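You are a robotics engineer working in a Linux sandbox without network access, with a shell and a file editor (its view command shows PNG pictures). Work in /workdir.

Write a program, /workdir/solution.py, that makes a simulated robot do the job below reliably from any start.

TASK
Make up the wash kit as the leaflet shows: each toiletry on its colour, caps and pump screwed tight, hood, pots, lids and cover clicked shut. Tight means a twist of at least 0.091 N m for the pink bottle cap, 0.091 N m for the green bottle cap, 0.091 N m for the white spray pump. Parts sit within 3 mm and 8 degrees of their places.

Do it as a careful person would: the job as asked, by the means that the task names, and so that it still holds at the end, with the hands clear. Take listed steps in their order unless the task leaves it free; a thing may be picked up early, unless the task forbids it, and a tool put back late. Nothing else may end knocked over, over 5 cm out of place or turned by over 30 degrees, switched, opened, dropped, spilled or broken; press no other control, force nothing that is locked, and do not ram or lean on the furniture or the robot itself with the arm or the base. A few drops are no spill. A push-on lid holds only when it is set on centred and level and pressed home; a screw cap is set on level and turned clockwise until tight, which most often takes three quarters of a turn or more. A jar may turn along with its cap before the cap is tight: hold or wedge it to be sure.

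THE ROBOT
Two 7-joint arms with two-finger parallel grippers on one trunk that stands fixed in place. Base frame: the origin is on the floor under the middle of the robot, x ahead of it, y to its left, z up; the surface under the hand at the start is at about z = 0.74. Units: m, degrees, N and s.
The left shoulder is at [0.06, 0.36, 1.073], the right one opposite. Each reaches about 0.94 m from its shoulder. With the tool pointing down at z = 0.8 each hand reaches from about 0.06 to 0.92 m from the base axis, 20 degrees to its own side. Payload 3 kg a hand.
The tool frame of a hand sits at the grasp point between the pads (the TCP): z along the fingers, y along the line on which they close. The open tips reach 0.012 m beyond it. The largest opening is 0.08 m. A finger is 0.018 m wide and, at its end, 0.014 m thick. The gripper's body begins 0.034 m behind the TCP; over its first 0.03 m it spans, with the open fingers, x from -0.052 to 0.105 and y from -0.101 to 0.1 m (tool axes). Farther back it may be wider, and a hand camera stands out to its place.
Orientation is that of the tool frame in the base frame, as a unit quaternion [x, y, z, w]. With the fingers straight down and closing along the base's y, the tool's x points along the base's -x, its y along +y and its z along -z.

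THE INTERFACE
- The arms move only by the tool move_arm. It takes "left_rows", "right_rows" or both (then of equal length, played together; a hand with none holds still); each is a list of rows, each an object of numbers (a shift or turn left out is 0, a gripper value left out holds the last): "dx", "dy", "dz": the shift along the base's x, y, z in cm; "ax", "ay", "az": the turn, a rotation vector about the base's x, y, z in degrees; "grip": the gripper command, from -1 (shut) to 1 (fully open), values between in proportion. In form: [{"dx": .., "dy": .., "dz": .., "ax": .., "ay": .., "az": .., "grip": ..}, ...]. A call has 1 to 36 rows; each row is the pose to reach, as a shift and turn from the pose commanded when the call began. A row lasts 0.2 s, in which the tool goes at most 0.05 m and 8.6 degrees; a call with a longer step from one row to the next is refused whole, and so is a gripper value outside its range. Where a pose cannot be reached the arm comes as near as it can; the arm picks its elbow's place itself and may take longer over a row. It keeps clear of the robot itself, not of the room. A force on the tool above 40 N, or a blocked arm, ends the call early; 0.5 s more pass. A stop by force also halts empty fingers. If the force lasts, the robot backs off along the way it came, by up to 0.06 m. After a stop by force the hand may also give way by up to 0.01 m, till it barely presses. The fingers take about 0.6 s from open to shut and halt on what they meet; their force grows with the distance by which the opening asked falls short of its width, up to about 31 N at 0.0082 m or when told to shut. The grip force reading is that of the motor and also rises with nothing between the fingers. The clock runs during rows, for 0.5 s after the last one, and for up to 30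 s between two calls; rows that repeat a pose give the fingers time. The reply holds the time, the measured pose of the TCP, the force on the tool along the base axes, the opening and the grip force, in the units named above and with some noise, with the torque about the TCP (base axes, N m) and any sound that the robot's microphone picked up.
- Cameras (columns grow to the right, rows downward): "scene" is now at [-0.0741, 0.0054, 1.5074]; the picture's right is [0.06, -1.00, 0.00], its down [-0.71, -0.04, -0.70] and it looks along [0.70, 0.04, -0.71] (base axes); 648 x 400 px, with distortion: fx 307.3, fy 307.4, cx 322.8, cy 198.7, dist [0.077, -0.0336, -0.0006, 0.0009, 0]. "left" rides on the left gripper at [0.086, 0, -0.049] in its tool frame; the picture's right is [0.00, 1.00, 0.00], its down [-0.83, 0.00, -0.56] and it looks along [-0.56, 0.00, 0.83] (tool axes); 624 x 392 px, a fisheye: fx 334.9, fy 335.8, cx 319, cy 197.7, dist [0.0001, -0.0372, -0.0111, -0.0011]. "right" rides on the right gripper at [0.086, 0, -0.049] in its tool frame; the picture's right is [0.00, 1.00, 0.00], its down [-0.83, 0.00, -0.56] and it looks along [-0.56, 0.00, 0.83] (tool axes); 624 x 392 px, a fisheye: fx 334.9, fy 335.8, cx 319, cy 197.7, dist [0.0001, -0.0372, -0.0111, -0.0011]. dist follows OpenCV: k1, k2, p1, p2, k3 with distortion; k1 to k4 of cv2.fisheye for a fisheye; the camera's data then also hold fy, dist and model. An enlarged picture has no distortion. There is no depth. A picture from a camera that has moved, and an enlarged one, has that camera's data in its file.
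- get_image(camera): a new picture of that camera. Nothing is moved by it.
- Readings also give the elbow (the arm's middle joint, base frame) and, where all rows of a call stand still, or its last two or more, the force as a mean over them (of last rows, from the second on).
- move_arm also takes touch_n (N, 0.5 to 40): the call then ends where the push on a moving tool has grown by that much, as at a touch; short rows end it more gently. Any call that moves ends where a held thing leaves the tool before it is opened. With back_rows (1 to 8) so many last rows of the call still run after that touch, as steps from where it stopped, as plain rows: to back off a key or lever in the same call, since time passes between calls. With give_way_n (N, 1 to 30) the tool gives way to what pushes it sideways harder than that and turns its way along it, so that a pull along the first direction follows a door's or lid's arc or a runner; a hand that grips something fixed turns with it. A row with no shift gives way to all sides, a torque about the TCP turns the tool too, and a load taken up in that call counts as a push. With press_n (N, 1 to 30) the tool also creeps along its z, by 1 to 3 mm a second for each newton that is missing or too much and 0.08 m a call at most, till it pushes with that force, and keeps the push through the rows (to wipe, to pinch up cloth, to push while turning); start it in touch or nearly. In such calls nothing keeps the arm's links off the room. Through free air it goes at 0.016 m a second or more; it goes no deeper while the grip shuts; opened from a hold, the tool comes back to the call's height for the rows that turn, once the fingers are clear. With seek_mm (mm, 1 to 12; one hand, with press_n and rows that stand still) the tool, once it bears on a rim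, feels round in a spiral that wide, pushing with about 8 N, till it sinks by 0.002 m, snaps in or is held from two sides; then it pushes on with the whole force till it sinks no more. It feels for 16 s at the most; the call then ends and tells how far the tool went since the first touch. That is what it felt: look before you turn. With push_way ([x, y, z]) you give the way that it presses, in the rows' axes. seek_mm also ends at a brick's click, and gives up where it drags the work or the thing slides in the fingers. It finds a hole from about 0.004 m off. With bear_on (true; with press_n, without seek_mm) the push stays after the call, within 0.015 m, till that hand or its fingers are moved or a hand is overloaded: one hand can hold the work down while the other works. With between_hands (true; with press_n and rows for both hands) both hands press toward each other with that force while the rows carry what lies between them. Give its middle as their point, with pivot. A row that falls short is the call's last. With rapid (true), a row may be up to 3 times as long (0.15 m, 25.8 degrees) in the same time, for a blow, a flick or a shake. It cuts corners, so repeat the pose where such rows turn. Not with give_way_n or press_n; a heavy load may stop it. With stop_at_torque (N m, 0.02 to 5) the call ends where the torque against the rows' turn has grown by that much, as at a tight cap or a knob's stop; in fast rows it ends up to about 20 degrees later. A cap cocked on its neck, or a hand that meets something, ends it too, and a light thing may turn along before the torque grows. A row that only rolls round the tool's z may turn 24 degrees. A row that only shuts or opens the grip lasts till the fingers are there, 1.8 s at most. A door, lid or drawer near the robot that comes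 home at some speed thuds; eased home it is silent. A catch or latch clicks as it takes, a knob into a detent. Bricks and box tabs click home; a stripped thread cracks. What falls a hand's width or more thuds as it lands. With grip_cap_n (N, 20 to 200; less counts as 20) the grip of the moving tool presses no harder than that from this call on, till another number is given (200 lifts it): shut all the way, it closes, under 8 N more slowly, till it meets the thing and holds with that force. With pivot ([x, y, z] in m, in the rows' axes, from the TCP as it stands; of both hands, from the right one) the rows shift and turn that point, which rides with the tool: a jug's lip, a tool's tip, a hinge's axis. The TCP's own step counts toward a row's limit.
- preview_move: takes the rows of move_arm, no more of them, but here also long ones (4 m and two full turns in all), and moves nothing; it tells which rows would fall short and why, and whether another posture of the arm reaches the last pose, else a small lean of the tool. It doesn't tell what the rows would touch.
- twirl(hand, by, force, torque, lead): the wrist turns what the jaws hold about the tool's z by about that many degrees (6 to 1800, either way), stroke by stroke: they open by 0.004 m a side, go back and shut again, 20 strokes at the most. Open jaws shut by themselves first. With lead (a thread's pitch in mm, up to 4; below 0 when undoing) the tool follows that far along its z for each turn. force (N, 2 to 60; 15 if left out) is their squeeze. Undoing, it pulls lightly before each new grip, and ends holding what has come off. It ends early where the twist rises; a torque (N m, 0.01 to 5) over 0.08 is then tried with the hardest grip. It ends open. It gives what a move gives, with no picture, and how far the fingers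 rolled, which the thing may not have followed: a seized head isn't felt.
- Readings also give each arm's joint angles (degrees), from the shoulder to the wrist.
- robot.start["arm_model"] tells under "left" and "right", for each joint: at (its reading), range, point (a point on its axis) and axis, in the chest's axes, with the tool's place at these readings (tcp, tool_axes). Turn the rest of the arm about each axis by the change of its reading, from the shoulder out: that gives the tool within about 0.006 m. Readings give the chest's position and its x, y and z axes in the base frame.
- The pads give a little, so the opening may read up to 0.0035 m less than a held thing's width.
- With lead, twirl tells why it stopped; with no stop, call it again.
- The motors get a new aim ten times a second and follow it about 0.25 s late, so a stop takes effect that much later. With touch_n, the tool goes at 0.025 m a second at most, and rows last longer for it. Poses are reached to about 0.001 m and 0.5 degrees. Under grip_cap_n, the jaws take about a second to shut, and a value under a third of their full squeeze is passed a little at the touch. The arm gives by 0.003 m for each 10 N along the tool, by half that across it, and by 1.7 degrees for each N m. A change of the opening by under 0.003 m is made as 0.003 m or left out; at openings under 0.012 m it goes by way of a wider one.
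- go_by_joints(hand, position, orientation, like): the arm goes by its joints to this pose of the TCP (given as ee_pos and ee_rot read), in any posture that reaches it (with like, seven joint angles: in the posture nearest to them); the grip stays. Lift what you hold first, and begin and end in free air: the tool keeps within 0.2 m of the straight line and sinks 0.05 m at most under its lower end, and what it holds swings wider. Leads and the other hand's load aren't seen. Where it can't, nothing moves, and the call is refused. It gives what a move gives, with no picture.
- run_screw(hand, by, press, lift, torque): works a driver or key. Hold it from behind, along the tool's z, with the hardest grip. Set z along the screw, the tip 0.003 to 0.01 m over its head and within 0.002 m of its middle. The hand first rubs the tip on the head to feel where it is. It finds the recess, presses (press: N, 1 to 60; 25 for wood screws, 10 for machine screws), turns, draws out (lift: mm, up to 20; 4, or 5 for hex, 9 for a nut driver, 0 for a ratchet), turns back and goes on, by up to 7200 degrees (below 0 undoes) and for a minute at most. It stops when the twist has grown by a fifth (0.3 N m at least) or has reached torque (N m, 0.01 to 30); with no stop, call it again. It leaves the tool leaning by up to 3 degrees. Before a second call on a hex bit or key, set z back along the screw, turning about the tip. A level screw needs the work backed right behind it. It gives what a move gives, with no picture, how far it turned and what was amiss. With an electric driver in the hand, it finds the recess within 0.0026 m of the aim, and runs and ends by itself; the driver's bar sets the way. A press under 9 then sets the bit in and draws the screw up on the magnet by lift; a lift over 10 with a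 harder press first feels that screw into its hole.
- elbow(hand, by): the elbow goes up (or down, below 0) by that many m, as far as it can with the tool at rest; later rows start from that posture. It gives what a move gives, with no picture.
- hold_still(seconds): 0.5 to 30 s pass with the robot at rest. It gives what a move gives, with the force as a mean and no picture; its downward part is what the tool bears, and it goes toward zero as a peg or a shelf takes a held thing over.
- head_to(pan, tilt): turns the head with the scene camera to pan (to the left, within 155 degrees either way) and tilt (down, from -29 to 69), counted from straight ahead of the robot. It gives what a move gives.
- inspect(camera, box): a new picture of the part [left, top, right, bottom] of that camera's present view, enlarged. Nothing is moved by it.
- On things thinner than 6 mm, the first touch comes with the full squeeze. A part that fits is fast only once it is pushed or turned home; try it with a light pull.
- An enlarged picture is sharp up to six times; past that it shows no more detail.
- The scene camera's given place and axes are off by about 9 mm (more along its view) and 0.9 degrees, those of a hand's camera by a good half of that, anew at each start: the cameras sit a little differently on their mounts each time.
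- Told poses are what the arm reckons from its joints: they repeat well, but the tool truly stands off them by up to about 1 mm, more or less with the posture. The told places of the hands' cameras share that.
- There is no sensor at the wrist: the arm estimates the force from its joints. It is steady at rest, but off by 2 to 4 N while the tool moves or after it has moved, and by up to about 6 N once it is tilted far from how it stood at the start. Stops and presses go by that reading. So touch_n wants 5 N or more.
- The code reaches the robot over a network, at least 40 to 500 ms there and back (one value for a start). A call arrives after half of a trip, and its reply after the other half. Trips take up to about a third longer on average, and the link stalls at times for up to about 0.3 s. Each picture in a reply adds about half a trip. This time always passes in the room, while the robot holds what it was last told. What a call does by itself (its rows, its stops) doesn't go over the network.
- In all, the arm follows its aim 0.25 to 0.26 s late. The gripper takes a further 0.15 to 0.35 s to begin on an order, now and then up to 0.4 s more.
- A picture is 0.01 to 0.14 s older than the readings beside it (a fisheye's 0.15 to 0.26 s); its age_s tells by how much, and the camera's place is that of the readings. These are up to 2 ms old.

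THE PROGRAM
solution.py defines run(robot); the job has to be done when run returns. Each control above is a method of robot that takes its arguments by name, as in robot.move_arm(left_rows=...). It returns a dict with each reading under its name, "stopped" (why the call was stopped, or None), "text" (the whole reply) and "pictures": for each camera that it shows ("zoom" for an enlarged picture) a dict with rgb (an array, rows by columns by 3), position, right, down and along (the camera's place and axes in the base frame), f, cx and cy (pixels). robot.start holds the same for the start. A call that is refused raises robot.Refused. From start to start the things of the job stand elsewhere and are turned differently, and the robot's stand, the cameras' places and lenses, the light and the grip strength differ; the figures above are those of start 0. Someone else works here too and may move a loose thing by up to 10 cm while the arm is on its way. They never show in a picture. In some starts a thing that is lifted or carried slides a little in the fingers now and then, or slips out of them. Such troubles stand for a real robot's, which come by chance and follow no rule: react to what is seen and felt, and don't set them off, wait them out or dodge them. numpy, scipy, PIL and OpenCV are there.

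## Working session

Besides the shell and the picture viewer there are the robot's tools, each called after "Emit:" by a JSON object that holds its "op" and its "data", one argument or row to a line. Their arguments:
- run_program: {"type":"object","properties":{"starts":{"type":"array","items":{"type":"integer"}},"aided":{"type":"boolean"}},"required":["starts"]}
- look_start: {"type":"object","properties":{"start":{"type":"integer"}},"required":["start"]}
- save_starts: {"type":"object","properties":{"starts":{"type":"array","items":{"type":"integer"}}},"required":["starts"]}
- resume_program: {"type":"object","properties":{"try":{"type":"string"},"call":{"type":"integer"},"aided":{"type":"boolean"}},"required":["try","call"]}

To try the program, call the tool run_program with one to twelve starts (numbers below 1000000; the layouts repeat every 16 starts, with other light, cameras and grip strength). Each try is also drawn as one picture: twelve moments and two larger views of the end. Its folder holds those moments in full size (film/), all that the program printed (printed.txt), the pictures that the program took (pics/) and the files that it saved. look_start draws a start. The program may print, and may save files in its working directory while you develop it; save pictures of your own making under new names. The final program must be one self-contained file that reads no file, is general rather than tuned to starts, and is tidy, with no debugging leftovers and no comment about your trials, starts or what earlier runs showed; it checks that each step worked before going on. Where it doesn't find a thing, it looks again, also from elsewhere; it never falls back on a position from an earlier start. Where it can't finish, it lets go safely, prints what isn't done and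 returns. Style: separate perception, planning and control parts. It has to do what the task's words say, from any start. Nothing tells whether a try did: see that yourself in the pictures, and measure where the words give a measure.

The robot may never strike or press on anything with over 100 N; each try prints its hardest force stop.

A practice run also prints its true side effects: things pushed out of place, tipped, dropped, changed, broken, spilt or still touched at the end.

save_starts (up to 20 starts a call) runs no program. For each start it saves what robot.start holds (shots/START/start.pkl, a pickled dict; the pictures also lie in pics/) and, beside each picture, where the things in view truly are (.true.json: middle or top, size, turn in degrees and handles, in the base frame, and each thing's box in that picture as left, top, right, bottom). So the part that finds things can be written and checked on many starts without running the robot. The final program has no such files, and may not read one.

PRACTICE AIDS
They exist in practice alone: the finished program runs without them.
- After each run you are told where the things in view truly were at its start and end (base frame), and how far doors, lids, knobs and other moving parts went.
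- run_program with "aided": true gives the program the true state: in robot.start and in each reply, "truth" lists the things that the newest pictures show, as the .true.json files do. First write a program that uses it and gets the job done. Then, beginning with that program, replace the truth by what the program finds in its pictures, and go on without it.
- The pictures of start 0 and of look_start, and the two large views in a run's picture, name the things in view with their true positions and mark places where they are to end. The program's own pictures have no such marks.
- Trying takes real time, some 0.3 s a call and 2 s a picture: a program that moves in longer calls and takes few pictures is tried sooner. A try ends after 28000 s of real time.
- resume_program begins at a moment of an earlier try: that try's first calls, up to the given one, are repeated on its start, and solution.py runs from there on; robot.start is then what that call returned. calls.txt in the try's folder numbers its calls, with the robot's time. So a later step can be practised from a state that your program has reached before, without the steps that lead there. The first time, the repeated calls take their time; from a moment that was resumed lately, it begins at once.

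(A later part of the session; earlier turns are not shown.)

Emit:
{"op": "run_program", "data": {
  "starts": [20,21,30,31,32,35,38,40,41,43,44,45],
  "aided": true
}}

```text
start 20: the program ran to its end; ended at 1284 s after 768 calls; force stops 0; side effects: none; picture: runs/040_start20/film.png
truly, at the start (base frame, m): grey wash case middle [0.754, 0.012, 0.752], turned -81.0 degrees; long divider middle [0.854, 0.326, 0.757], turned -98.0 degrees; short divider middle [0.814, 0.331, 0.757], turned -98.0 degrees; short divider middle [0.775, 0.337, 0.757], turned -98.0 degrees; pink travel bottle middle [0.685, 0.146, 0.777], turned -105.0 degrees; white bottle nozzle middle [0.668, -0.227, 0.756], turned -76.0 degrees; green travel bottle middle [0.791, 0.166, 0.777], turned -101.0 degrees; white bottle nozzle middle [0.682, -0.283, 0.756], turned -76.0 degrees; blue spray bottle middle [0.705, 0.263, 0.777], turned -100.0 degrees; orange cream pot middle [0.64, 0.074, 0.753], turned -87.0 degrees; yellow soap holder middle [0.602, 0.223, 0.748], turned -60.0 degrees; small soap cake middle [0.646, 0.334, 0.75], turned -89.0 degrees; small black tube middle [0.551, 0.385, 0.784], turned -71.0 degrees; pink bottle cap middle [0.556, -0.131, 0.752], turned -84.0 degrees; green bottle cap middle [0.564, -0.026, 0.752], turned -78.0 degrees; white spray pump middle [0.701, -0.358, 0.795], turned -76.0 degrees
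truly, at the end (base frame, m): grey wash case middle [0.674, 0.005, 0.752], turned -91.0 degrees; long divider middle [0.674, 0.006, 0.753], turned -91.0 degrees; short divider middle [0.674, 0.033, 0.753], turned -1.0 degrees; short divider middle [0.673, -0.021, 0.753], turned -1.0 degrees; pink travel bottle middle [0.702, 0.059, 0.781], turned -91.0 degrees; white bottle nozzle middle [0.702, 0.059, 0.819], turned -65.0 degrees; green travel bottle middle [0.702, 0.006, 0.781], turned -92.0 degrees; white bottle nozzle middle [0.702, 0.006, 0.819], turned -14.0 degrees; blue spray bottle middle [0.7, -0.048, 0.781], turned -90.0 degrees; orange cream pot middle [0.647, 0.06, 0.757], turned 2.0 degrees; yellow soap holder middle [0.645, 0.007, 0.752], turned -91.0 degrees; small soap cake middle [0.643, 0.007, 0.758], turned -1.0 degrees; small black tube middle [0.647, -0.048, 0.788], turned -92.0 degrees; pink bottle cap middle [0.702, 0.059, 0.819], turned -86.0 degrees; green bottle cap middle [0.702, 0.006, 0.819], turned -83.0 degrees; white spray pump middle [0.7, -0.048, 0.797], turned -20.0 degrees
amiss [] left []

start 21: the program ran to its end; ended at 1339 s after 837 calls; force stops 0; side effects: none; picture: runs/040_start21/film.png
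truly, at the start (base frame, m): grey wash case middle [0.754, 0.005, 0.752], turned -94.0 degrees; long divider middle [0.854, 0.261, 0.757], turned -94.0 degrees; short divider middle [0.814, 0.264, 0.757], turned -94.0 degrees; short divider middle [0.774, 0.266, 0.757], turned -94.0 degrees; pink travel bottle middle [0.638, 0.065, 0.777], turned -109.0 degrees; white bottle nozzle middle [0.684, -0.207, 0.756], turned -85.0 degrees; green travel bottle middle [0.706, 0.239, 0.777], turned -96.0 degrees; white bottle nozzle middle [0.689, -0.265, 0.756], turned -85.0 degrees; blue spray bottle middle [0.691, 0.332, 0.777], turned -96.0 degrees; orange cream pot middle [0.669, 0.157, 0.753], turned -104.0 degrees; yellow soap holder middle [0.591, 0.235, 0.748], turned -97.0 degrees; small soap cake middle [0.579, 0.325, 0.75], turned -73.0 degrees; small black tube middle [0.657, 0.463, 0.784], turned -43.0 degrees; pink bottle cap middle [0.553, -0.251, 0.752], turned -105.0 degrees; green bottle cap middle [0.638, -0.038, 0.752], turned -87.0 degrees; white spray pump middle [0.696, -0.343, 0.795], turned -85.0 degrees
truly, at the end (base frame, m): grey wash case middle [0.674, 0.004, 0.752], turned -91.0 degrees; long divider middle [0.674, 0.005, 0.753], turned -91.0 degrees; short divider middle [0.674, 0.032, 0.753], turned -1.0 degrees; short divider middle [0.673, -0.022, 0.753], turned -1.0 degrees; pink travel bottle middle [0.701, 0.058, 0.781], turned -91.0 degrees; white bottle nozzle middle [0.701, 0.058, 0.819], turned -77.0 degrees; green travel bottle middle [0.701, 0.005, 0.781], turned -90.0 degrees; white bottle nozzle middle [0.701, 0.004, 0.819], turned -16.0 degrees; blue spray bottle middle [0.7, -0.05, 0.781], turned -89.0 degrees; orange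 cream pot middle [0.648, 0.058, 0.757], turned 87.0 degrees; yellow soap holder middle [0.645, 0.004, 0.752], turned 89.0 degrees; small soap cake middle [0.644, 0.004, 0.758], turned -1.0 degrees; small black tube middle [0.645, -0.049, 0.788], turned -92.0 degrees; pink bottle cap middle [0.701, 0.058, 0.819], turned -90.0 degrees; green bottle cap middle [0.701, 0.005, 0.819], turned -89.0 degrees; white spray pump middle [0.7, -0.05, 0.796], turned -59.0 degrees
amiss [] left []

start 30: the program ran to its end; ended at 1808 s after 896 calls; force stops 0; side effects: none; picture: runs/040_start30/film.png
truly, at the start (base frame, m): grey wash case middle [0.765, 0.016, 0.752], turned -88.0 degrees; long divider middle [0.882, 0.326, 0.757], turned -71.0 degrees; short divider middle [0.845, 0.313, 0.757], turned -71.0 degrees; short divider middle [0.807, 0.3, 0.757], turned -71.0 degrees; pink travel bottle middle [0.732, 0.158, 0.777], turned -57.0 degrees; white bottle nozzle middle [0.696, -0.14, 0.756], turned -98.0 degrees; green travel bottle middle [0.678, 0.225, 0.777], turned -96.0 degrees; white bottle nozzle middle [0.689, -0.197, 0.756], turned -98.0 degrees; blue spray bottle middle [0.715, 0.29, 0.777], turned -76.0 degrees; orange cream pot middle [0.65, 0.072, 0.753], turned -91.0 degrees; yellow soap holder middle [0.596, 0.164, 0.748], turned -93.0 degrees; small soap cake middle [0.634, 0.323, 0.75], turned -90.0 degrees; small black tube middle [0.64, 0.428, 0.784], turned -86.0 degrees; pink bottle cap middle [0.612, -0.229, 0.752], turned -127.0 degrees; green bottle cap middle [0.595, -0.168, 0.752], turned -100.0 degrees; white spray pump middle [0.678, -0.275, 0.795], turned -98.0 degrees
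truly, at the end (base frame, m): grey wash case middle [0.675, 0.003, 0.752], turned -90.0 degrees; long divider middle [0.675, 0.004, 0.753], turned -90.0 degrees; short divider middle [0.675, 0.03, 0.754], turned 0.0 degrees; short divider middle [0.674, -0.024, 0.753], turned -1.0 degrees; pink travel bottle middle [0.702, 0.057, 0.781], turned -91.0 degrees; white bottle nozzle middle [0.703, 0.057, 0.819], turned -109.0 degrees; green travel bottle middle [0.702, 0.004, 0.781], turned -91.0 degrees; white bottle nozzle middle [0.703, 0.004, 0.819], turned -13.0 degrees; blue spray bottle middle [0.702, -0.05, 0.781], turned -93.0 degrees; orange cream pot middle [0.652, 0.061, 0.757], turned 11.0 degrees; yellow soap holder middle [0.646, 0.004, 0.752], turned -90.0 degrees; small soap cake middle [0.646, 0.005, 0.758], turned 99.0 degrees; small black tube middle [0.649, -0.052, 0.788], turned -90.0 degrees; pink bottle cap middle [0.702, 0.057, 0.819], turned -117.0 degrees; green bottle cap middle [0.702, 0.004, 0.819], turned -87.0 degrees; white spray pump middle [0.702, -0.05, 0.796], turned -79.0 degrees
FAILED step 20 ['soap lid'] <run_path>.Missing: the soap lid is not where it was
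amiss ['soap holder'] left ['soap lid', 'pot lid', 'cover']

start 31: the program ran to its end; ended at 1483 s after 770 calls; force stops 0; side effects: none; picture: runs/040_start31/film.png
truly, at the start (base frame, m): grey wash case middle [0.692, 0.013, 0.752], turned -96.0 degrees; long divider middle [0.891, 0.308, 0.757], turned -96.0 degrees; short divider middle [0.852, 0.312, 0.757], turned -96.0 degrees; short divider middle [0.812, 0.316, 0.757], turned -96.0 degrees; pink travel bottle middle [0.707, 0.165, 0.777], turned -67.0 degrees; white bottle nozzle middle [0.688, -0.259, 0.756], turned -96.0 degrees; green travel bottle middle [0.665, 0.245, 0.777], turned -93.0 degrees; white bottle nozzle middle [0.682, -0.317, 0.756], turned -96.0 degrees; blue spray bottle middle [0.657, 0.321, 0.777], turned -82.0 degrees; orange cream pot middle [0.551, 0.03, 0.753], turned -96.0 degrees; yellow soap holder middle [0.603, 0.206, 0.748], turned -83.0 degrees; small soap cake middle [0.557, 0.333, 0.75], turned -108.0 degrees; small black tube middle [0.568, 0.393, 0.784], turned -76.0 degrees; pink bottle cap middle [0.659, -0.181, 0.752], turned -103.0 degrees; green bottle cap middle [0.584, -0.205, 0.752], turned -106.0 degrees; white spray pump middle [0.674, -0.394, 0.795], turned -96.0 degrees
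truly, at the end (base frame, m): grey wash case middle [0.673, 0.001, 0.752], turned -91.0 degrees; long divider middle [0.672, 0.002, 0.753], turned -91.0 degrees; short divider middle [0.672, 0.029, 0.753], turned -1.0 degrees; short divider middle [0.672, -0.026, 0.753], turned -1.0 degrees; pink travel bottle middle [0.7, 0.055, 0.781], turned -90.0 degrees; white bottle nozzle middle [0.701, 0.055, 0.819], turned -78.0 degrees; green travel bottle middle [0.7, 0.001, 0.781], turned -92.0 degrees; white bottle nozzle middle [0.7, 0.001, 0.819], turned -90.0 degrees; blue spray bottle middle [0.699, -0.054, 0.781], turned -93.0 degrees; orange cream pot middle [0.646, 0.056, 0.757], turned 23.0 degrees; yellow soap holder middle [0.646, 0.001, 0.752], turned -91.0 degrees; small soap cake middle [0.645, 0.002, 0.758], turned 89.0 degrees; small black tube middle [0.645, -0.053, 0.788], turned -90.0 degrees; pink bottle cap middle [0.7, 0.055, 0.819], turned -89.0 degrees; green bottle cap middle [0.7, 0.001, 0.819], turned -92.0 degrees; white spray pump middle [0.699, -0.054, 0.796], turned -68.0 degrees
amiss [] left []

start 32: the program ran to its end; ended at 1431 s after 735 calls; force stops 0; side effects: none; picture: runs/040_start32/film.png
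truly, at the start (base frame, m): grey wash case middle [0.72, -0.003, 0.752], turned -55.0 degrees; long divider middle [0.888, 0.297, 0.757], turned -117.0 degrees; short divider middle [0.853, 0.316, 0.757], turned -117.0 degrees; short divider middle [0.817, 0.334, 0.757], turned -117.0 degrees; pink travel bottle middle [0.567, 0.065, 0.777], turned -73.0 degrees; white bottle nozzle middle [0.681, -0.214, 0.756], turned -85.0 degrees; green travel bottle middle [0.789, 0.15, 0.777], turned -55.0 degrees; white bottle nozzle middle [0.686, -0.272, 0.756], turned -85.0 degrees; blue spray bottle middle [0.665, 0.259, 0.777], turned -74.0 degrees; orange cream pot middle [0.679, 0.166, 0.753], turned -98.0 degrees; yellow soap holder middle [0.592, 0.154, 0.748], turned -71.0 degrees; small soap cake middle [0.564, 0.346, 0.75], turned -91.0 degrees; small black tube middle [0.552, 0.409, 0.784], turned -63.0 degrees; pink bottle cap middle [0.62, -0.215, 0.752], turned -86.0 degrees; green bottle cap middle [0.627, -0.144, 0.752], turned -59.0 degrees; white spray pump middle [0.693, -0.35, 0.795], turned -85.0 degrees
truly, at the end (base frame, m): grey wash case middle [0.674, 0.007, 0.752], turned -90.0 degrees; long divider middle [0.674, 0.007, 0.753], turned -90.0 degrees; short divider middle [0.674, 0.034, 0.753], turned 180.0 degrees; short divider middle [0.673, -0.02, 0.753], turned 0.0 degrees; pink travel bottle middle [0.7, 0.061, 0.781], turned -92.0 degrees; white bottle nozzle middle [0.7, 0.061, 0.819], turned -77.0 degrees; green travel bottle middle [0.701, 0.007, 0.781], turned -91.0 degrees; white bottle nozzle middle [0.701, 0.007, 0.819], turned -107.0 degrees; blue spray bottle middle [0.7, -0.047, 0.781], turned -89.0 degrees; orange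 cream pot middle [0.646, 0.061, 0.757], turned 97.0 degrees; yellow soap holder middle [0.647, 0.006, 0.752], turned 0.0 degrees; small soap cake middle [0.648, 0.006, 0.758], turned 90.0 degrees; small black tube middle [0.647, -0.046, 0.788], turned -91.0 degrees; pink bottle cap middle [0.7, 0.061, 0.819], turned -74.0 degrees; green bottle cap middle [0.701, 0.007, 0.819], turned -48.0 degrees; white spray pump middle [0.7, -0.047, 0.796], turned -60.0 degrees
amiss [] left []

start 35: the program ran to its end; ended at 1269 s after 775 calls; force stops 0; side effects: none; picture: runs/040_start35/film.png
truly, at the start (base frame, m): grey wash case middle [0.706, -0.019, 0.752], turned -95.0 degrees; long divider middle [0.852, 0.275, 0.757], turned -85.0 degrees; short divider middle [0.812, 0.271, 0.757], turned -85.0 degrees; short divider middle [0.772, 0.267, 0.757], turned -85.0 degrees; pink travel bottle middle [0.825, 0.11, 0.777], turned -104.0 degrees; white bottle nozzle middle [0.711, -0.228, 0.756], turned -99.0 degrees; green travel bottle middle [0.702, 0.155, 0.777], turned -119.0 degrees; white bottle nozzle middle [0.702, -0.286, 0.756], turned -99.0 degrees; blue spray bottle middle [0.684, 0.319, 0.777], turned -84.0 degrees; orange cream pot middle [0.579, 0.126, 0.753], turned -107.0 degrees; yellow soap holder middle [0.693, 0.244, 0.748], turned -106.0 degrees; small soap cake middle [0.601, 0.325, 0.75], turned -108.0 degrees; small black tube middle [0.571, 0.391, 0.784], turned -86.0 degrees; pink bottle cap middle [0.704, -0.159, 0.752], turned -87.0 degrees; green bottle cap middle [0.634, -0.142, 0.752], turned -81.0 degrees; white spray pump middle [0.69, -0.363, 0.795], turned -99.0 degrees
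truly, at the end (base frame, m): grey wash case middle [0.672, 0.001, 0.752], turned -90.0 degrees; long divider middle [0.673, 0.001, 0.753], turned -90.0 degrees; short divider middle [0.672, 0.027, 0.753], turned -1.0 degrees; short divider middle [0.672, -0.026, 0.753], turned 0.0 degrees; pink travel bottle middle [0.7, 0.054, 0.781], turned -91.0 degrees; white bottle nozzle middle [0.7, 0.054, 0.819], turned -74.0 degrees; green travel bottle middle [0.7, 0.002, 0.781], turned -90.0 degrees; white bottle nozzle middle [0.699, 0.002, 0.819], turned -103.0 degrees; blue spray bottle middle [0.698, -0.053, 0.781], turned -89.0 degrees; orange cream pot middle [0.645, 0.055, 0.757], turned 87.0 degrees; yellow soap holder middle [0.646, 0.0, 0.752], turned 89.0 degrees; small soap cake middle [0.648, 0.0, 0.758], turned 89.0 degrees; small black tube middle [0.645, -0.053, 0.788], turned -92.0 degrees; pink bottle cap middle [0.7, 0.054, 0.819], turned -54.0 degrees; green bottle cap middle [0.7, 0.002, 0.819], turned -70.0 degrees; white spray pump middle [0.698, -0.053, 0.797], turned -67.0 degrees
amiss [] left []

start 38: the program ran to its end; ended at 1398 s after 799 calls; force stops 0; side effects: none; picture: runs/040_start38/film.png
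truly, at the start (base frame, m): grey wash case middle [0.756, -0.02, 0.752], turned -72.0 degrees; long divider middle [0.864, 0.257, 0.757], turned -92.0 degrees; short divider middle [0.824, 0.258, 0.757], turned -92.0 degrees; short divider middle [0.784, 0.259, 0.757], turned -92.0 degrees; pink travel bottle middle [0.696, 0.131, 0.777], turned -94.0 degrees; white bottle nozzle middle [0.692, -0.228, 0.756], turned -93.0 degrees; green travel bottle middle [0.69, 0.219, 0.777], turned -82.0 degrees; white bottle nozzle middle [0.688, -0.286, 0.756], turned -93.0 degrees; blue spray bottle middle [0.667, 0.313, 0.777], turned -66.0 degrees; orange cream pot middle [0.563, 0.069, 0.753], turned -84.0 degrees; yellow soap holder middle [0.553, 0.258, 0.748], turned -88.0 degrees; small soap cake middle [0.559, 0.352, 0.75], turned -96.0 degrees; small black tube middle [0.614, 0.399, 0.784], turned -71.0 degrees; pink bottle cap middle [0.559, -0.218, 0.752], turned -129.0 degrees; green bottle cap middle [0.631, -0.158, 0.752], turned -99.0 degrees; white spray pump middle [0.684, -0.364, 0.795], turned -93.0 degrees
truly, at the end (base frame, m): grey wash case middle [0.671, 0.001, 0.752], turned -92.0 degrees; long divider middle [0.671, 0.001, 0.753], turned -92.0 degrees; short divider middle [0.672, 0.027, 0.753], turned -2.0 degrees; short divider middle [0.67, -0.026, 0.753], turned -1.0 degrees; pink travel bottle middle [0.701, 0.054, 0.781], turned -93.0 degrees; white bottle nozzle middle [0.701, 0.054, 0.819], turned -77.0 degrees; green travel bottle middle [0.699, 0.0, 0.781], turned -92.0 degrees; white bottle nozzle middle [0.699, 0.0, 0.819], turned -112.0 degrees; blue spray bottle middle [0.698, -0.055, 0.781], turned -92.0 degrees; orange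 cream pot middle [0.647, 0.055, 0.757], turned 34.0 degrees; yellow soap holder middle [0.645, 0.0, 0.752], turned -91.0 degrees; small soap cake middle [0.644, -0.001, 0.758], turned -2.0 degrees; small black tube middle [0.642, -0.053, 0.788], turned -92.0 degrees; pink bottle cap middle [0.701, 0.054, 0.819], turned -146.0 degrees; green bottle cap middle [0.699, 0.0, 0.819], turned -88.0 degrees; white spray pump middle [0.698, -0.055, 0.796], turned -64.0 degrees
amiss [] left []

start 40: the program ran to its end; ended at 1139 s after 678 calls; force stops 0; side effects: none; picture: runs/040_start40/film.png
truly, at the start (base frame, m): grey wash case middle [0.698, 0.003, 0.752], turned -103.0 degrees; long divider middle [0.902, 0.158, 0.757], turned -89.0 degrees; short divider middle [0.862, 0.157, 0.757], turned -89.0 degrees; short divider middle [0.822, 0.157, 0.757], turned -89.0 degrees; pink travel bottle middle [0.576, 0.06, 0.777], turned -56.0 degrees; white bottle nozzle middle [0.677, -0.235, 0.756], turned -93.0 degrees; green travel bottle middle [0.743, 0.202, 0.777], turned -92.0 degrees; white bottle nozzle middle [0.675, -0.293, 0.756], turned -93.0 degrees; blue spray bottle middle [0.689, 0.329, 0.777], turned -103.0 degrees; orange cream pot middle [0.622, 0.168, 0.753], turned -86.0 degrees; yellow soap holder middle [0.592, 0.262, 0.748], turned -54.0 degrees; small soap cake middle [0.696, 0.27, 0.75], turned -100.0 degrees; small black tube middle [0.569, 0.416, 0.784], turned -97.0 degrees; pink bottle cap middle [0.651, -0.135, 0.752], turned -73.0 degrees; green bottle cap middle [0.564, -0.044, 0.752], turned -59.0 degrees; white spray pump middle [0.671, -0.37, 0.795], turned -93.0 degrees
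truly, at the end (base frame, m): grey wash case middle [0.652, -0.013, 0.752], turned -90.0 degrees; long divider middle [0.651, -0.013, 0.753], turned -90.0 degrees; short divider middle [0.652, 0.014, 0.753], turned 0.0 degrees; short divider middle [0.651, -0.04, 0.753], turned 0.0 degrees; pink travel bottle middle [0.679, 0.041, 0.781], turned -91.0 degrees; white bottle nozzle middle [0.679, 0.041, 0.819], turned -78.0 degrees; green travel bottle middle [0.678, -0.013, 0.781], turned -89.0 degrees; white bottle nozzle middle [0.678, -0.013, 0.819], turned -15.0 degrees; blue spray bottle middle [0.677, -0.068, 0.781], turned -91.0 degrees; orange cream pot middle [0.627, 0.041, 0.757], turned 34.0 degrees; yellow soap holder middle [0.625, -0.012, 0.752], turned -90.0 degrees; small soap cake middle [0.696, 0.27, 0.75], turned -100.0 degrees; small black tube middle [0.538, 0.14, 0.75], turned -117.0 degrees; pink bottle cap middle [0.679, 0.041, 0.819], turned -29.0 degrees; green bottle cap middle [0.678, -0.013, 0.819], turned -11.0 degrees; white spray pump middle [0.677, -0.068, 0.796], turned -59.0 degrees
FAILED step 17 ['tube'] <run_path>.Trouble: there is no place to look from
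amiss [] left ['tube', 'soap', 'purple pot', 'soap lid', 'pot lid', 'cover']

start 41: the program ran to its end; ended at 1436 s after 759 calls; force stops 0; side effects: none; picture: runs/040_start41/film.png
truly, at the start (base frame, m): grey wash case middle [0.775, -0.003, 0.752], turned -63.0 degrees; long divider middle [0.838, 0.251, 0.757], turned -85.0 degrees; short divider middle [0.798, 0.248, 0.757], turned -85.0 degrees; short divider middle [0.758, 0.245, 0.757], turned -85.0 degrees; pink travel bottle middle [0.584, 0.042, 0.777], turned -77.0 degrees; white bottle nozzle middle [0.731, -0.268, 0.756], turned -92.0 degrees; green travel bottle middle [0.671, 0.179, 0.777], turned -94.0 degrees; white bottle nozzle middle [0.729, -0.326, 0.756], turned -92.0 degrees; blue spray bottle middle [0.683, 0.268, 0.777], turned -72.0 degrees; orange cream pot middle [0.586, 0.127, 0.753], turned -118.0 degrees; yellow soap holder middle [0.592, 0.217, 0.748], turned -93.0 degrees; small soap cake middle [0.581, 0.309, 0.75], turned -71.0 degrees; small black tube middle [0.611, 0.451, 0.784], turned -84.0 degrees; pink bottle cap middle [0.671, -0.153, 0.752], turned -119.0 degrees; green bottle cap middle [0.573, -0.15, 0.752], turned -69.0 degrees; white spray pump middle [0.726, -0.404, 0.795], turned -92.0 degrees
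truly, at the end (base frame, m): grey wash case middle [0.674, 0.004, 0.752], turned -97.0 degrees; long divider middle [0.674, 0.004, 0.753], turned -97.0 degrees; short divider middle [0.678, 0.031, 0.753], turned 173.0 degrees; short divider middle [0.67, -0.022, 0.753], turned -7.0 degrees; pink travel bottle middle [0.707, 0.055, 0.781], turned -98.0 degrees; white bottle nozzle middle [0.707, 0.055, 0.819], turned -80.0 degrees; green travel bottle middle [0.7, 0.0, 0.781], turned -98.0 degrees; white bottle nozzle middle [0.7, 0.001, 0.819], turned -145.0 degrees; blue spray bottle middle [0.694, -0.053, 0.781], turned -95.0 degrees; orange cream pot middle [0.653, 0.061, 0.757], turned -5.0 degrees; yellow soap holder middle [0.646, 0.007, 0.752], turned -98.0 degrees; small soap cake middle [0.646, 0.007, 0.758], turned -98.0 degrees; small black tube middle [0.639, -0.046, 0.788], turned -98.0 degrees; pink bottle cap middle [0.707, 0.055, 0.819], turned -109.0 degrees; green bottle cap middle [0.7, 0.0, 0.819], turned -62.0 degrees; white spray pump middle [0.694, -0.053, 0.796], turned -67.0 degrees
amiss [] left []

start 43: the program ran to its end; ended at 1396 s after 760 calls; force stops 0; side effects: none; picture: runs/040_start43/film.png
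truly, at the start (base frame, m): grey wash case middle [0.721, 0.02, 0.752], turned -91.0 degrees; long divider middle [0.92, 0.285, 0.757], turned -111.0 degrees; short divider middle [0.882, 0.299, 0.757], turned -111.0 degrees; short divider middle [0.845, 0.313, 0.757], turned -111.0 degrees; pink travel bottle middle [0.587, 0.058, 0.777], turned -77.0 degrees; white bottle nozzle middle [0.691, -0.146, 0.756], turned -92.0 degrees; green travel bottle middle [0.664, 0.173, 0.777], turned -100.0 degrees; white bottle nozzle middle [0.689, -0.204, 0.756], turned -92.0 degrees; blue spray bottle middle [0.706, 0.293, 0.777], turned -103.0 degrees; orange cream pot middle [0.584, 0.161, 0.753], turned -92.0 degrees; yellow soap holder middle [0.569, 0.25, 0.748], turned -87.0 degrees; small soap cake middle [0.588, 0.322, 0.75], turned -134.0 degrees; small black tube middle [0.612, 0.416, 0.784], turned -50.0 degrees; pink bottle cap middle [0.56, -0.252, 0.752], turned -128.0 degrees; green bottle cap middle [0.617, -0.132, 0.752], turned -55.0 degrees; white spray pump middle [0.686, -0.282, 0.795], turned -92.0 degrees
truly, at the end (base frame, m): grey wash case middle [0.672, 0.0, 0.752], turned -97.0 degrees; long divider middle [0.672, 0.0, 0.753], turned -97.0 degrees; short divider middle [0.675, 0.027, 0.753], turned 173.0 degrees; short divider middle [0.668, -0.027, 0.753], turned -7.0 degrees; pink travel bottle middle [0.707, 0.051, 0.781], turned -96.0 degrees; white bottle nozzle middle [0.707, 0.051, 0.819], turned -100.0 degrees; green travel bottle middle [0.699, -0.003, 0.781], turned -98.0 degrees; white bottle nozzle middle [0.699, -0.003, 0.819], turned -16.0 degrees; blue spray bottle middle [0.692, -0.056, 0.781], turned -97.0 degrees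; orange cream pot middle [0.652, 0.057, 0.757], turned 21.0 degrees; yellow soap holder middle [0.645, 0.002, 0.752], turned -97.0 degrees; small soap cake middle [0.645, 0.001, 0.758], turned -9.0 degrees; small black tube middle [0.638, -0.05, 0.788], turned -97.0 degrees; pink bottle cap middle [0.707, 0.051, 0.819], turned -105.0 degrees; green bottle cap middle [0.699, -0.003, 0.819], turned -47.0 degrees; white spray pump middle [0.692, -0.056, 0.796], turned -83.0 degrees
amiss [] left []

start 44: the program ran to its end; ended at 1316 s after 752 calls; force stops 1, the hardest at 40 N; side effects: none; picture: runs/040_start44/film.png
truly, at the start (base frame, m): grey wash case middle [0.737, -0.024, 0.752], turned -102.0 degrees; long divider middle [0.85, 0.205, 0.757], turned -82.0 degrees; short divider middle [0.81, 0.199, 0.757], turned -82.0 degrees; short divider middle [0.77, 0.193, 0.757], turned -82.0 degrees; pink travel bottle middle [0.572, 0.029, 0.777], turned -89.0 degrees; white bottle nozzle middle [0.69, -0.268, 0.756], turned -89.0 degrees; green travel bottle middle [0.674, 0.231, 0.777], turned -97.0 degrees; white bottle nozzle middle [0.692, -0.326, 0.756], turned -89.0 degrees; blue spray bottle middle [0.771, 0.358, 0.777], turned -64.0 degrees; orange cream pot middle [0.595, 0.148, 0.753], turned -62.0 degrees; yellow soap holder middle [0.601, 0.235, 0.748], turned -79.0 degrees; small soap cake middle [0.658, 0.305, 0.75], turned -127.0 degrees; small black tube middle [0.618, 0.455, 0.784], turned -86.0 degrees; pink bottle cap middle [0.55, -0.14, 0.752], turned -109.0 degrees; green bottle cap middle [0.625, -0.143, 0.752], turned -82.0 degrees; white spray pump middle [0.693, -0.404, 0.795], turned -89.0 degrees
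truly, at the end (base frame, m): grey wash case middle [0.675, 0.002, 0.752], turned -90.0 degrees; long divider middle [0.675, 0.002, 0.753], turned -90.0 degrees; short divider middle [0.675, 0.029, 0.753], turned 0.0 degrees; short divider middle [0.675, -0.025, 0.753], turned 0.0 degrees; pink travel bottle middle [0.702, 0.057, 0.781], turned -90.0 degrees; white bottle nozzle middle [0.702, 0.057, 0.819], turned -61.0 degrees; green travel bottle middle [0.704, 0.002, 0.781], turned -90.0 degrees; white bottle nozzle middle [0.704, 0.002, 0.819], turned -38.0 degrees; blue spray bottle middle [0.702, -0.052, 0.781], turned -88.0 degrees; orange cream pot middle [0.647, 0.055, 0.757], turned 58.0 degrees; yellow soap holder middle [0.647, 0.001, 0.752], turned -91.0 degrees; small soap cake middle [0.646, 0.001, 0.758], turned 87.0 degrees; small black tube middle [0.648, -0.052, 0.788], turned -90.0 degrees; pink bottle cap middle [0.702, 0.057, 0.819], turned -110.0 degrees; green bottle cap middle [0.704, 0.002, 0.819], turned -67.0 degrees; white spray pump middle [0.702, -0.052, 0.796], turned -60.0 degrees
amiss [] left []

start 45: the program ran to its end; ended at 1415 s after 774 calls; force stops 0; side effects: none; picture: runs/040_start45/film.png
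truly, at the start (base frame, m): grey wash case middle [0.742, -0.008, 0.752], turned -109.0 degrees; long divider middle [0.843, 0.259, 0.757], turned -85.0 degrees; short divider middle [0.803, 0.255, 0.757], turned -85.0 degrees; short divider middle [0.763, 0.251, 0.757], turned -85.0 degrees; pink travel bottle middle [0.66, 0.147, 0.777], turned -94.0 degrees; white bottle nozzle middle [0.699, -0.215, 0.756], turned -96.0 degrees; green travel bottle middle [0.698, 0.224, 0.777], turned -100.0 degrees; white bottle nozzle middle [0.693, -0.273, 0.756], turned -96.0 degrees; blue spray bottle middle [0.673, 0.286, 0.777], turned -91.0 degrees; orange cream pot middle [0.598, 0.158, 0.753], turned -88.0 degrees; yellow soap holder middle [0.572, 0.24, 0.748], turned -81.0 degrees; small soap cake middle [0.574, 0.327, 0.75], turned -97.0 degrees; small black tube middle [0.628, 0.438, 0.784], turned -45.0 degrees; pink bottle cap middle [0.603, -0.248, 0.752], turned -118.0 degrees; green bottle cap middle [0.581, -0.15, 0.752], turned -99.0 degrees; white spray pump middle [0.685, -0.35, 0.795], turned -96.0 degrees
truly, at the end (base frame, m): grey wash case middle [0.671, 0.001, 0.752], turned -90.0 degrees; long divider middle [0.671, 0.001, 0.753], turned -90.0 degrees; short divider middle [0.671, 0.028, 0.753], turned 0.0 degrees; short divider middle [0.67, -0.026, 0.753], turned 0.0 degrees; pink travel bottle middle [0.699, 0.056, 0.781], turned -89.0 degrees; white bottle nozzle middle [0.699, 0.056, 0.819], turned -76.0 degrees; green travel bottle middle [0.699, 0.001, 0.781], turned -90.0 degrees; white bottle nozzle middle [0.699, 0.001, 0.819], turned -35.0 degrees; blue spray bottle middle [0.698, -0.053, 0.781], turned -92.0 degrees; orange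 cream pot middle [0.643, 0.055, 0.757], turned 34.0 degrees; yellow soap holder middle [0.644, -0.001, 0.752], turned -92.0 degrees; small soap cake middle [0.643, -0.001, 0.758], turned 88.0 degrees; small black tube middle [0.643, -0.053, 0.788], turned -89.0 degrees; pink bottle cap middle [0.699, 0.056, 0.819], turned -104.0 degrees; green bottle cap middle [0.699, 0.001, 0.819], turned -85.0 degrees; white spray pump middle [0.698, -0.053, 0.796], turned -60.0 degrees
amiss [] left []
```

```bash
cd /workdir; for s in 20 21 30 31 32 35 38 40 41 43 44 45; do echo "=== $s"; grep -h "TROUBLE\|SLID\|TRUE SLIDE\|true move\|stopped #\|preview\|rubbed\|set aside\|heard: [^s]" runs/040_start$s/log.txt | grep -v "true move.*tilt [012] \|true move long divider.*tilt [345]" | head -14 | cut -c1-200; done
```

```text
=== 20
#63 set aside orange pot (639.0 72.6 739.4 y-90.0) (560.0 130.0 739.4 y-90.0)
=== 21
#63 set aside pink bottle (638.2 63.0 739.0 y-90.0) (550.0 130.0 739.0 y-90.0)
#82 set aside green cap (637.3 -38.6 739.1 y-90.0) (550.0 -150.0 739.1 y-90.0)
      TRUE SLIDE first short divider [-2.3 0.4 0.4] tilt 0
#556 TROUBLE the soap holder is not where it was | w55.0 f[0.9 -1.5 -0.6] 
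=== 30
#63 set aside orange pot (648.8 71.4 739.1 y-90.0) (560.0 70.0 739.1 y-90.0)
      stopped #77 stopped in row 3 (left hand): the held thing left the tool; the commanded pose is now the measured one
#77 TROUBLE the orange pot is not where it was | w39.3 f[-1.5 -0.2 2.9] 
#83 set aside orange pot (561.4 70.5 739.3 y-90.0) (560.0 70.0 739.3 y-90.0)
#98 set aside purple pot (693.5 358.0 739.2 y-90.0) (740.0 490.0 739.2 y-90.0)
#128 TROUBLE there is no way to take the second short divider | w9.0 f[-0.9 -0.5 0.6] 
#131 set aside blue bottle (714.3 288.1 739.1 y-90.0) (560.0 260.0 739.1 y-90.0)
      TRUE SLIDE first short divider [-1.0 -0.1 3.2] tilt 3
#717 TROUBLE the soap lid does not go in | w45.9 f[0.4 0.5 -1.6] 
#769 TROUBLE the soap lid does not go in | w45.9 f[-0.1 0.4 -1.2] 
#819 TROUBLE the soap lid does not go in | w45.9 f[0.3 1.0 -2.1] 
#876 TROUBLE the soap lid does not go in | w45.9 f[0.6 0.0 -1.6] 
      stopped #892 stopped in row 5 (right hand): the held thing left the tool; the commanded pose is now the measured one
#892 TROUBLE the soap lid is not where it was | w42.0 f[0.7 0.8 -0.8] 
=== 31
#79 TROUBLE there is no way to take the second short divider | w9.1 f[-1.6 -0.4 -0.2] 
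#82 set aside blue bottle (657.6 320.7 739.1 y-90.0) (620.0 500.0 739.1 y-90.0)
#624 TROUBLE there is no way to take the soap lid | w50.2 f[0.1 -0.2 1.2] 
#628 TROUBLE there is no way to take the soap lid | w50.2 f[0.6 -0.1 1.4] 
#631 set aside cover (806.1 -292.7 739.3 y-86.3) (790.0 -350.0 739.3 y-86.3)
#646 set aside soap lid (857.4 -128.7 739.0 y-108.4) (730.0 -160.0 739.0 y-108.4)
=== 32
=== 35
#326 TROUBLE the pink cap is not where it was | w41.3 f[0.2 0.7 0.3] 
#733 TROUBLE there is no way to take the cover | w50.4 f[-0.9 1.9 -0.7] 
#736 set aside cover (950.4 -263.0 739.6 y-119.8) (750.0 -480.0 739.6 y-119.8)
=== 38
#158 TROUBLE the pink bottle is not where it was | w11.1 f[-1.3 0.0 -1.0] 
#643 TROUBLE there is no way to take the soap lid | w50.4 f[-0.7 0.3 -0.2] 
#646 set aside soap lid (820.5 -204.1 738.9 y-95.8) (730.0 -150.0 738.9 y-95.8)
#695   rubbed [-0.8 1.0 0.4] | w0.0 f[-2.7 -0.3 2.8] 
=== 40
#63 set aside pink bottle (575.8 59.6 739.2 y-90.0) (550.0 120.0 739.2 y-90.0)
#80 TROUBLE the green bottle is not where it was | w27.2 f[-0.3 0.0 -0.6] 
#85 set aside green bottle (690.2 139.1 739.1 y-90.0) (680.0 140.0 739.1 y-90.0)
#118 TROUBLE there is no way to take the second short divider | w9.5 f[0.4 -1.0 0.1] 
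#121 set aside green bottle (679.5 139.2 739.1 y-90.0) (610.0 110.0 739.1 y-90.0)
      TRUE SLIDE second short divider [-0.5 0.4 2.8] tilt 4
      true move small black tube [567.0 416.0 785.0] -> [538.0 140.0 750.0] tilt 98 yaw -117.0
      stopped #617 stopped in row 14 (left hand): the held thing left the tool; the commanded pose is now the measured one
#617 TROUBLE the tube is not where it was | w0.0 f[0.5 0.3 0.2] 
#638 TROUBLE the tube is not where it was | w10.1 f[-0.5 0.2 1.3] 
#648 TROUBLE the tube is not where it was | w10.1 f[-0.3 0.5 0.2] 
#670 TROUBLE the tube is not where it was | w10.1 f[-0.5 0.4 0.5] 
#676 TROUBLE there is no place to look from | w10.1 f[-0.4 -0.2 1.0] 
=== 41
#66 TROUBLE the case is not where it was | w0.0 f[-2.0 -0.9 -0.1] 
=== 43
#63 set aside blue bottle (707.4 292.6 740.3 y-90.0) (670.0 300.0 740.3 y-90.0)
      TRUE SLIDE soap holder [-0.2 0.0 4.8] tilt 2
#524   SLID
      true move yellow soap holder [646.0 3.0 787.0] -> [646.0 3.0 775.0] tilt 4 yaw -97.0
      true move yellow soap holder [646.0 3.0 775.0] -> [646.0 3.0 763.0] tilt 4 yaw -97.0
#538 TROUBLE the orange pot is not where it was | w47.1 f[-0.3 0.0 -0.8] 
      TRUE SLIDE soap [0.8 2.1 0.3] tilt 0
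=== 44
      stopped #127 stopped in row 1 (left hand): the force on the tool passed its limit at 40 N (the readings are from after the stop); the commanded pose is now the mea
#128 TROUBLE the fingers did not close on the second short divider | w17.9 f[0.3 0.1 0.7] 
#616 TROUBLE there is no way to take the soap lid | w50.2 f[1.5 0.0 -1.3] 
#619 set aside soap lid (854.1 -134.4 739.3 y-84.9) (730.0 -160.0 739.3 y-84.9)
=== 45
#80 TROUBLE there is no way to take the second short divider | w8.9 f[-2.6 -0.2 0.3] 
#83 set aside green bottle (698.4 224.3 739.0 y-90.0) (630.0 210.0 739.0 y-90.0)
      true move small soap cake [574.0 327.0 751.0] -> [642.0 16.0 840.0] tilt 5 yaw 97.0
      stopped #611 stopped in row 4 (left hand): the held thing left the tool; the commanded pose is now the measured one
#611 TROUBLE the purple pot is not where it was | w39.1 f[-1.6 -0.4 -0.6] 
```

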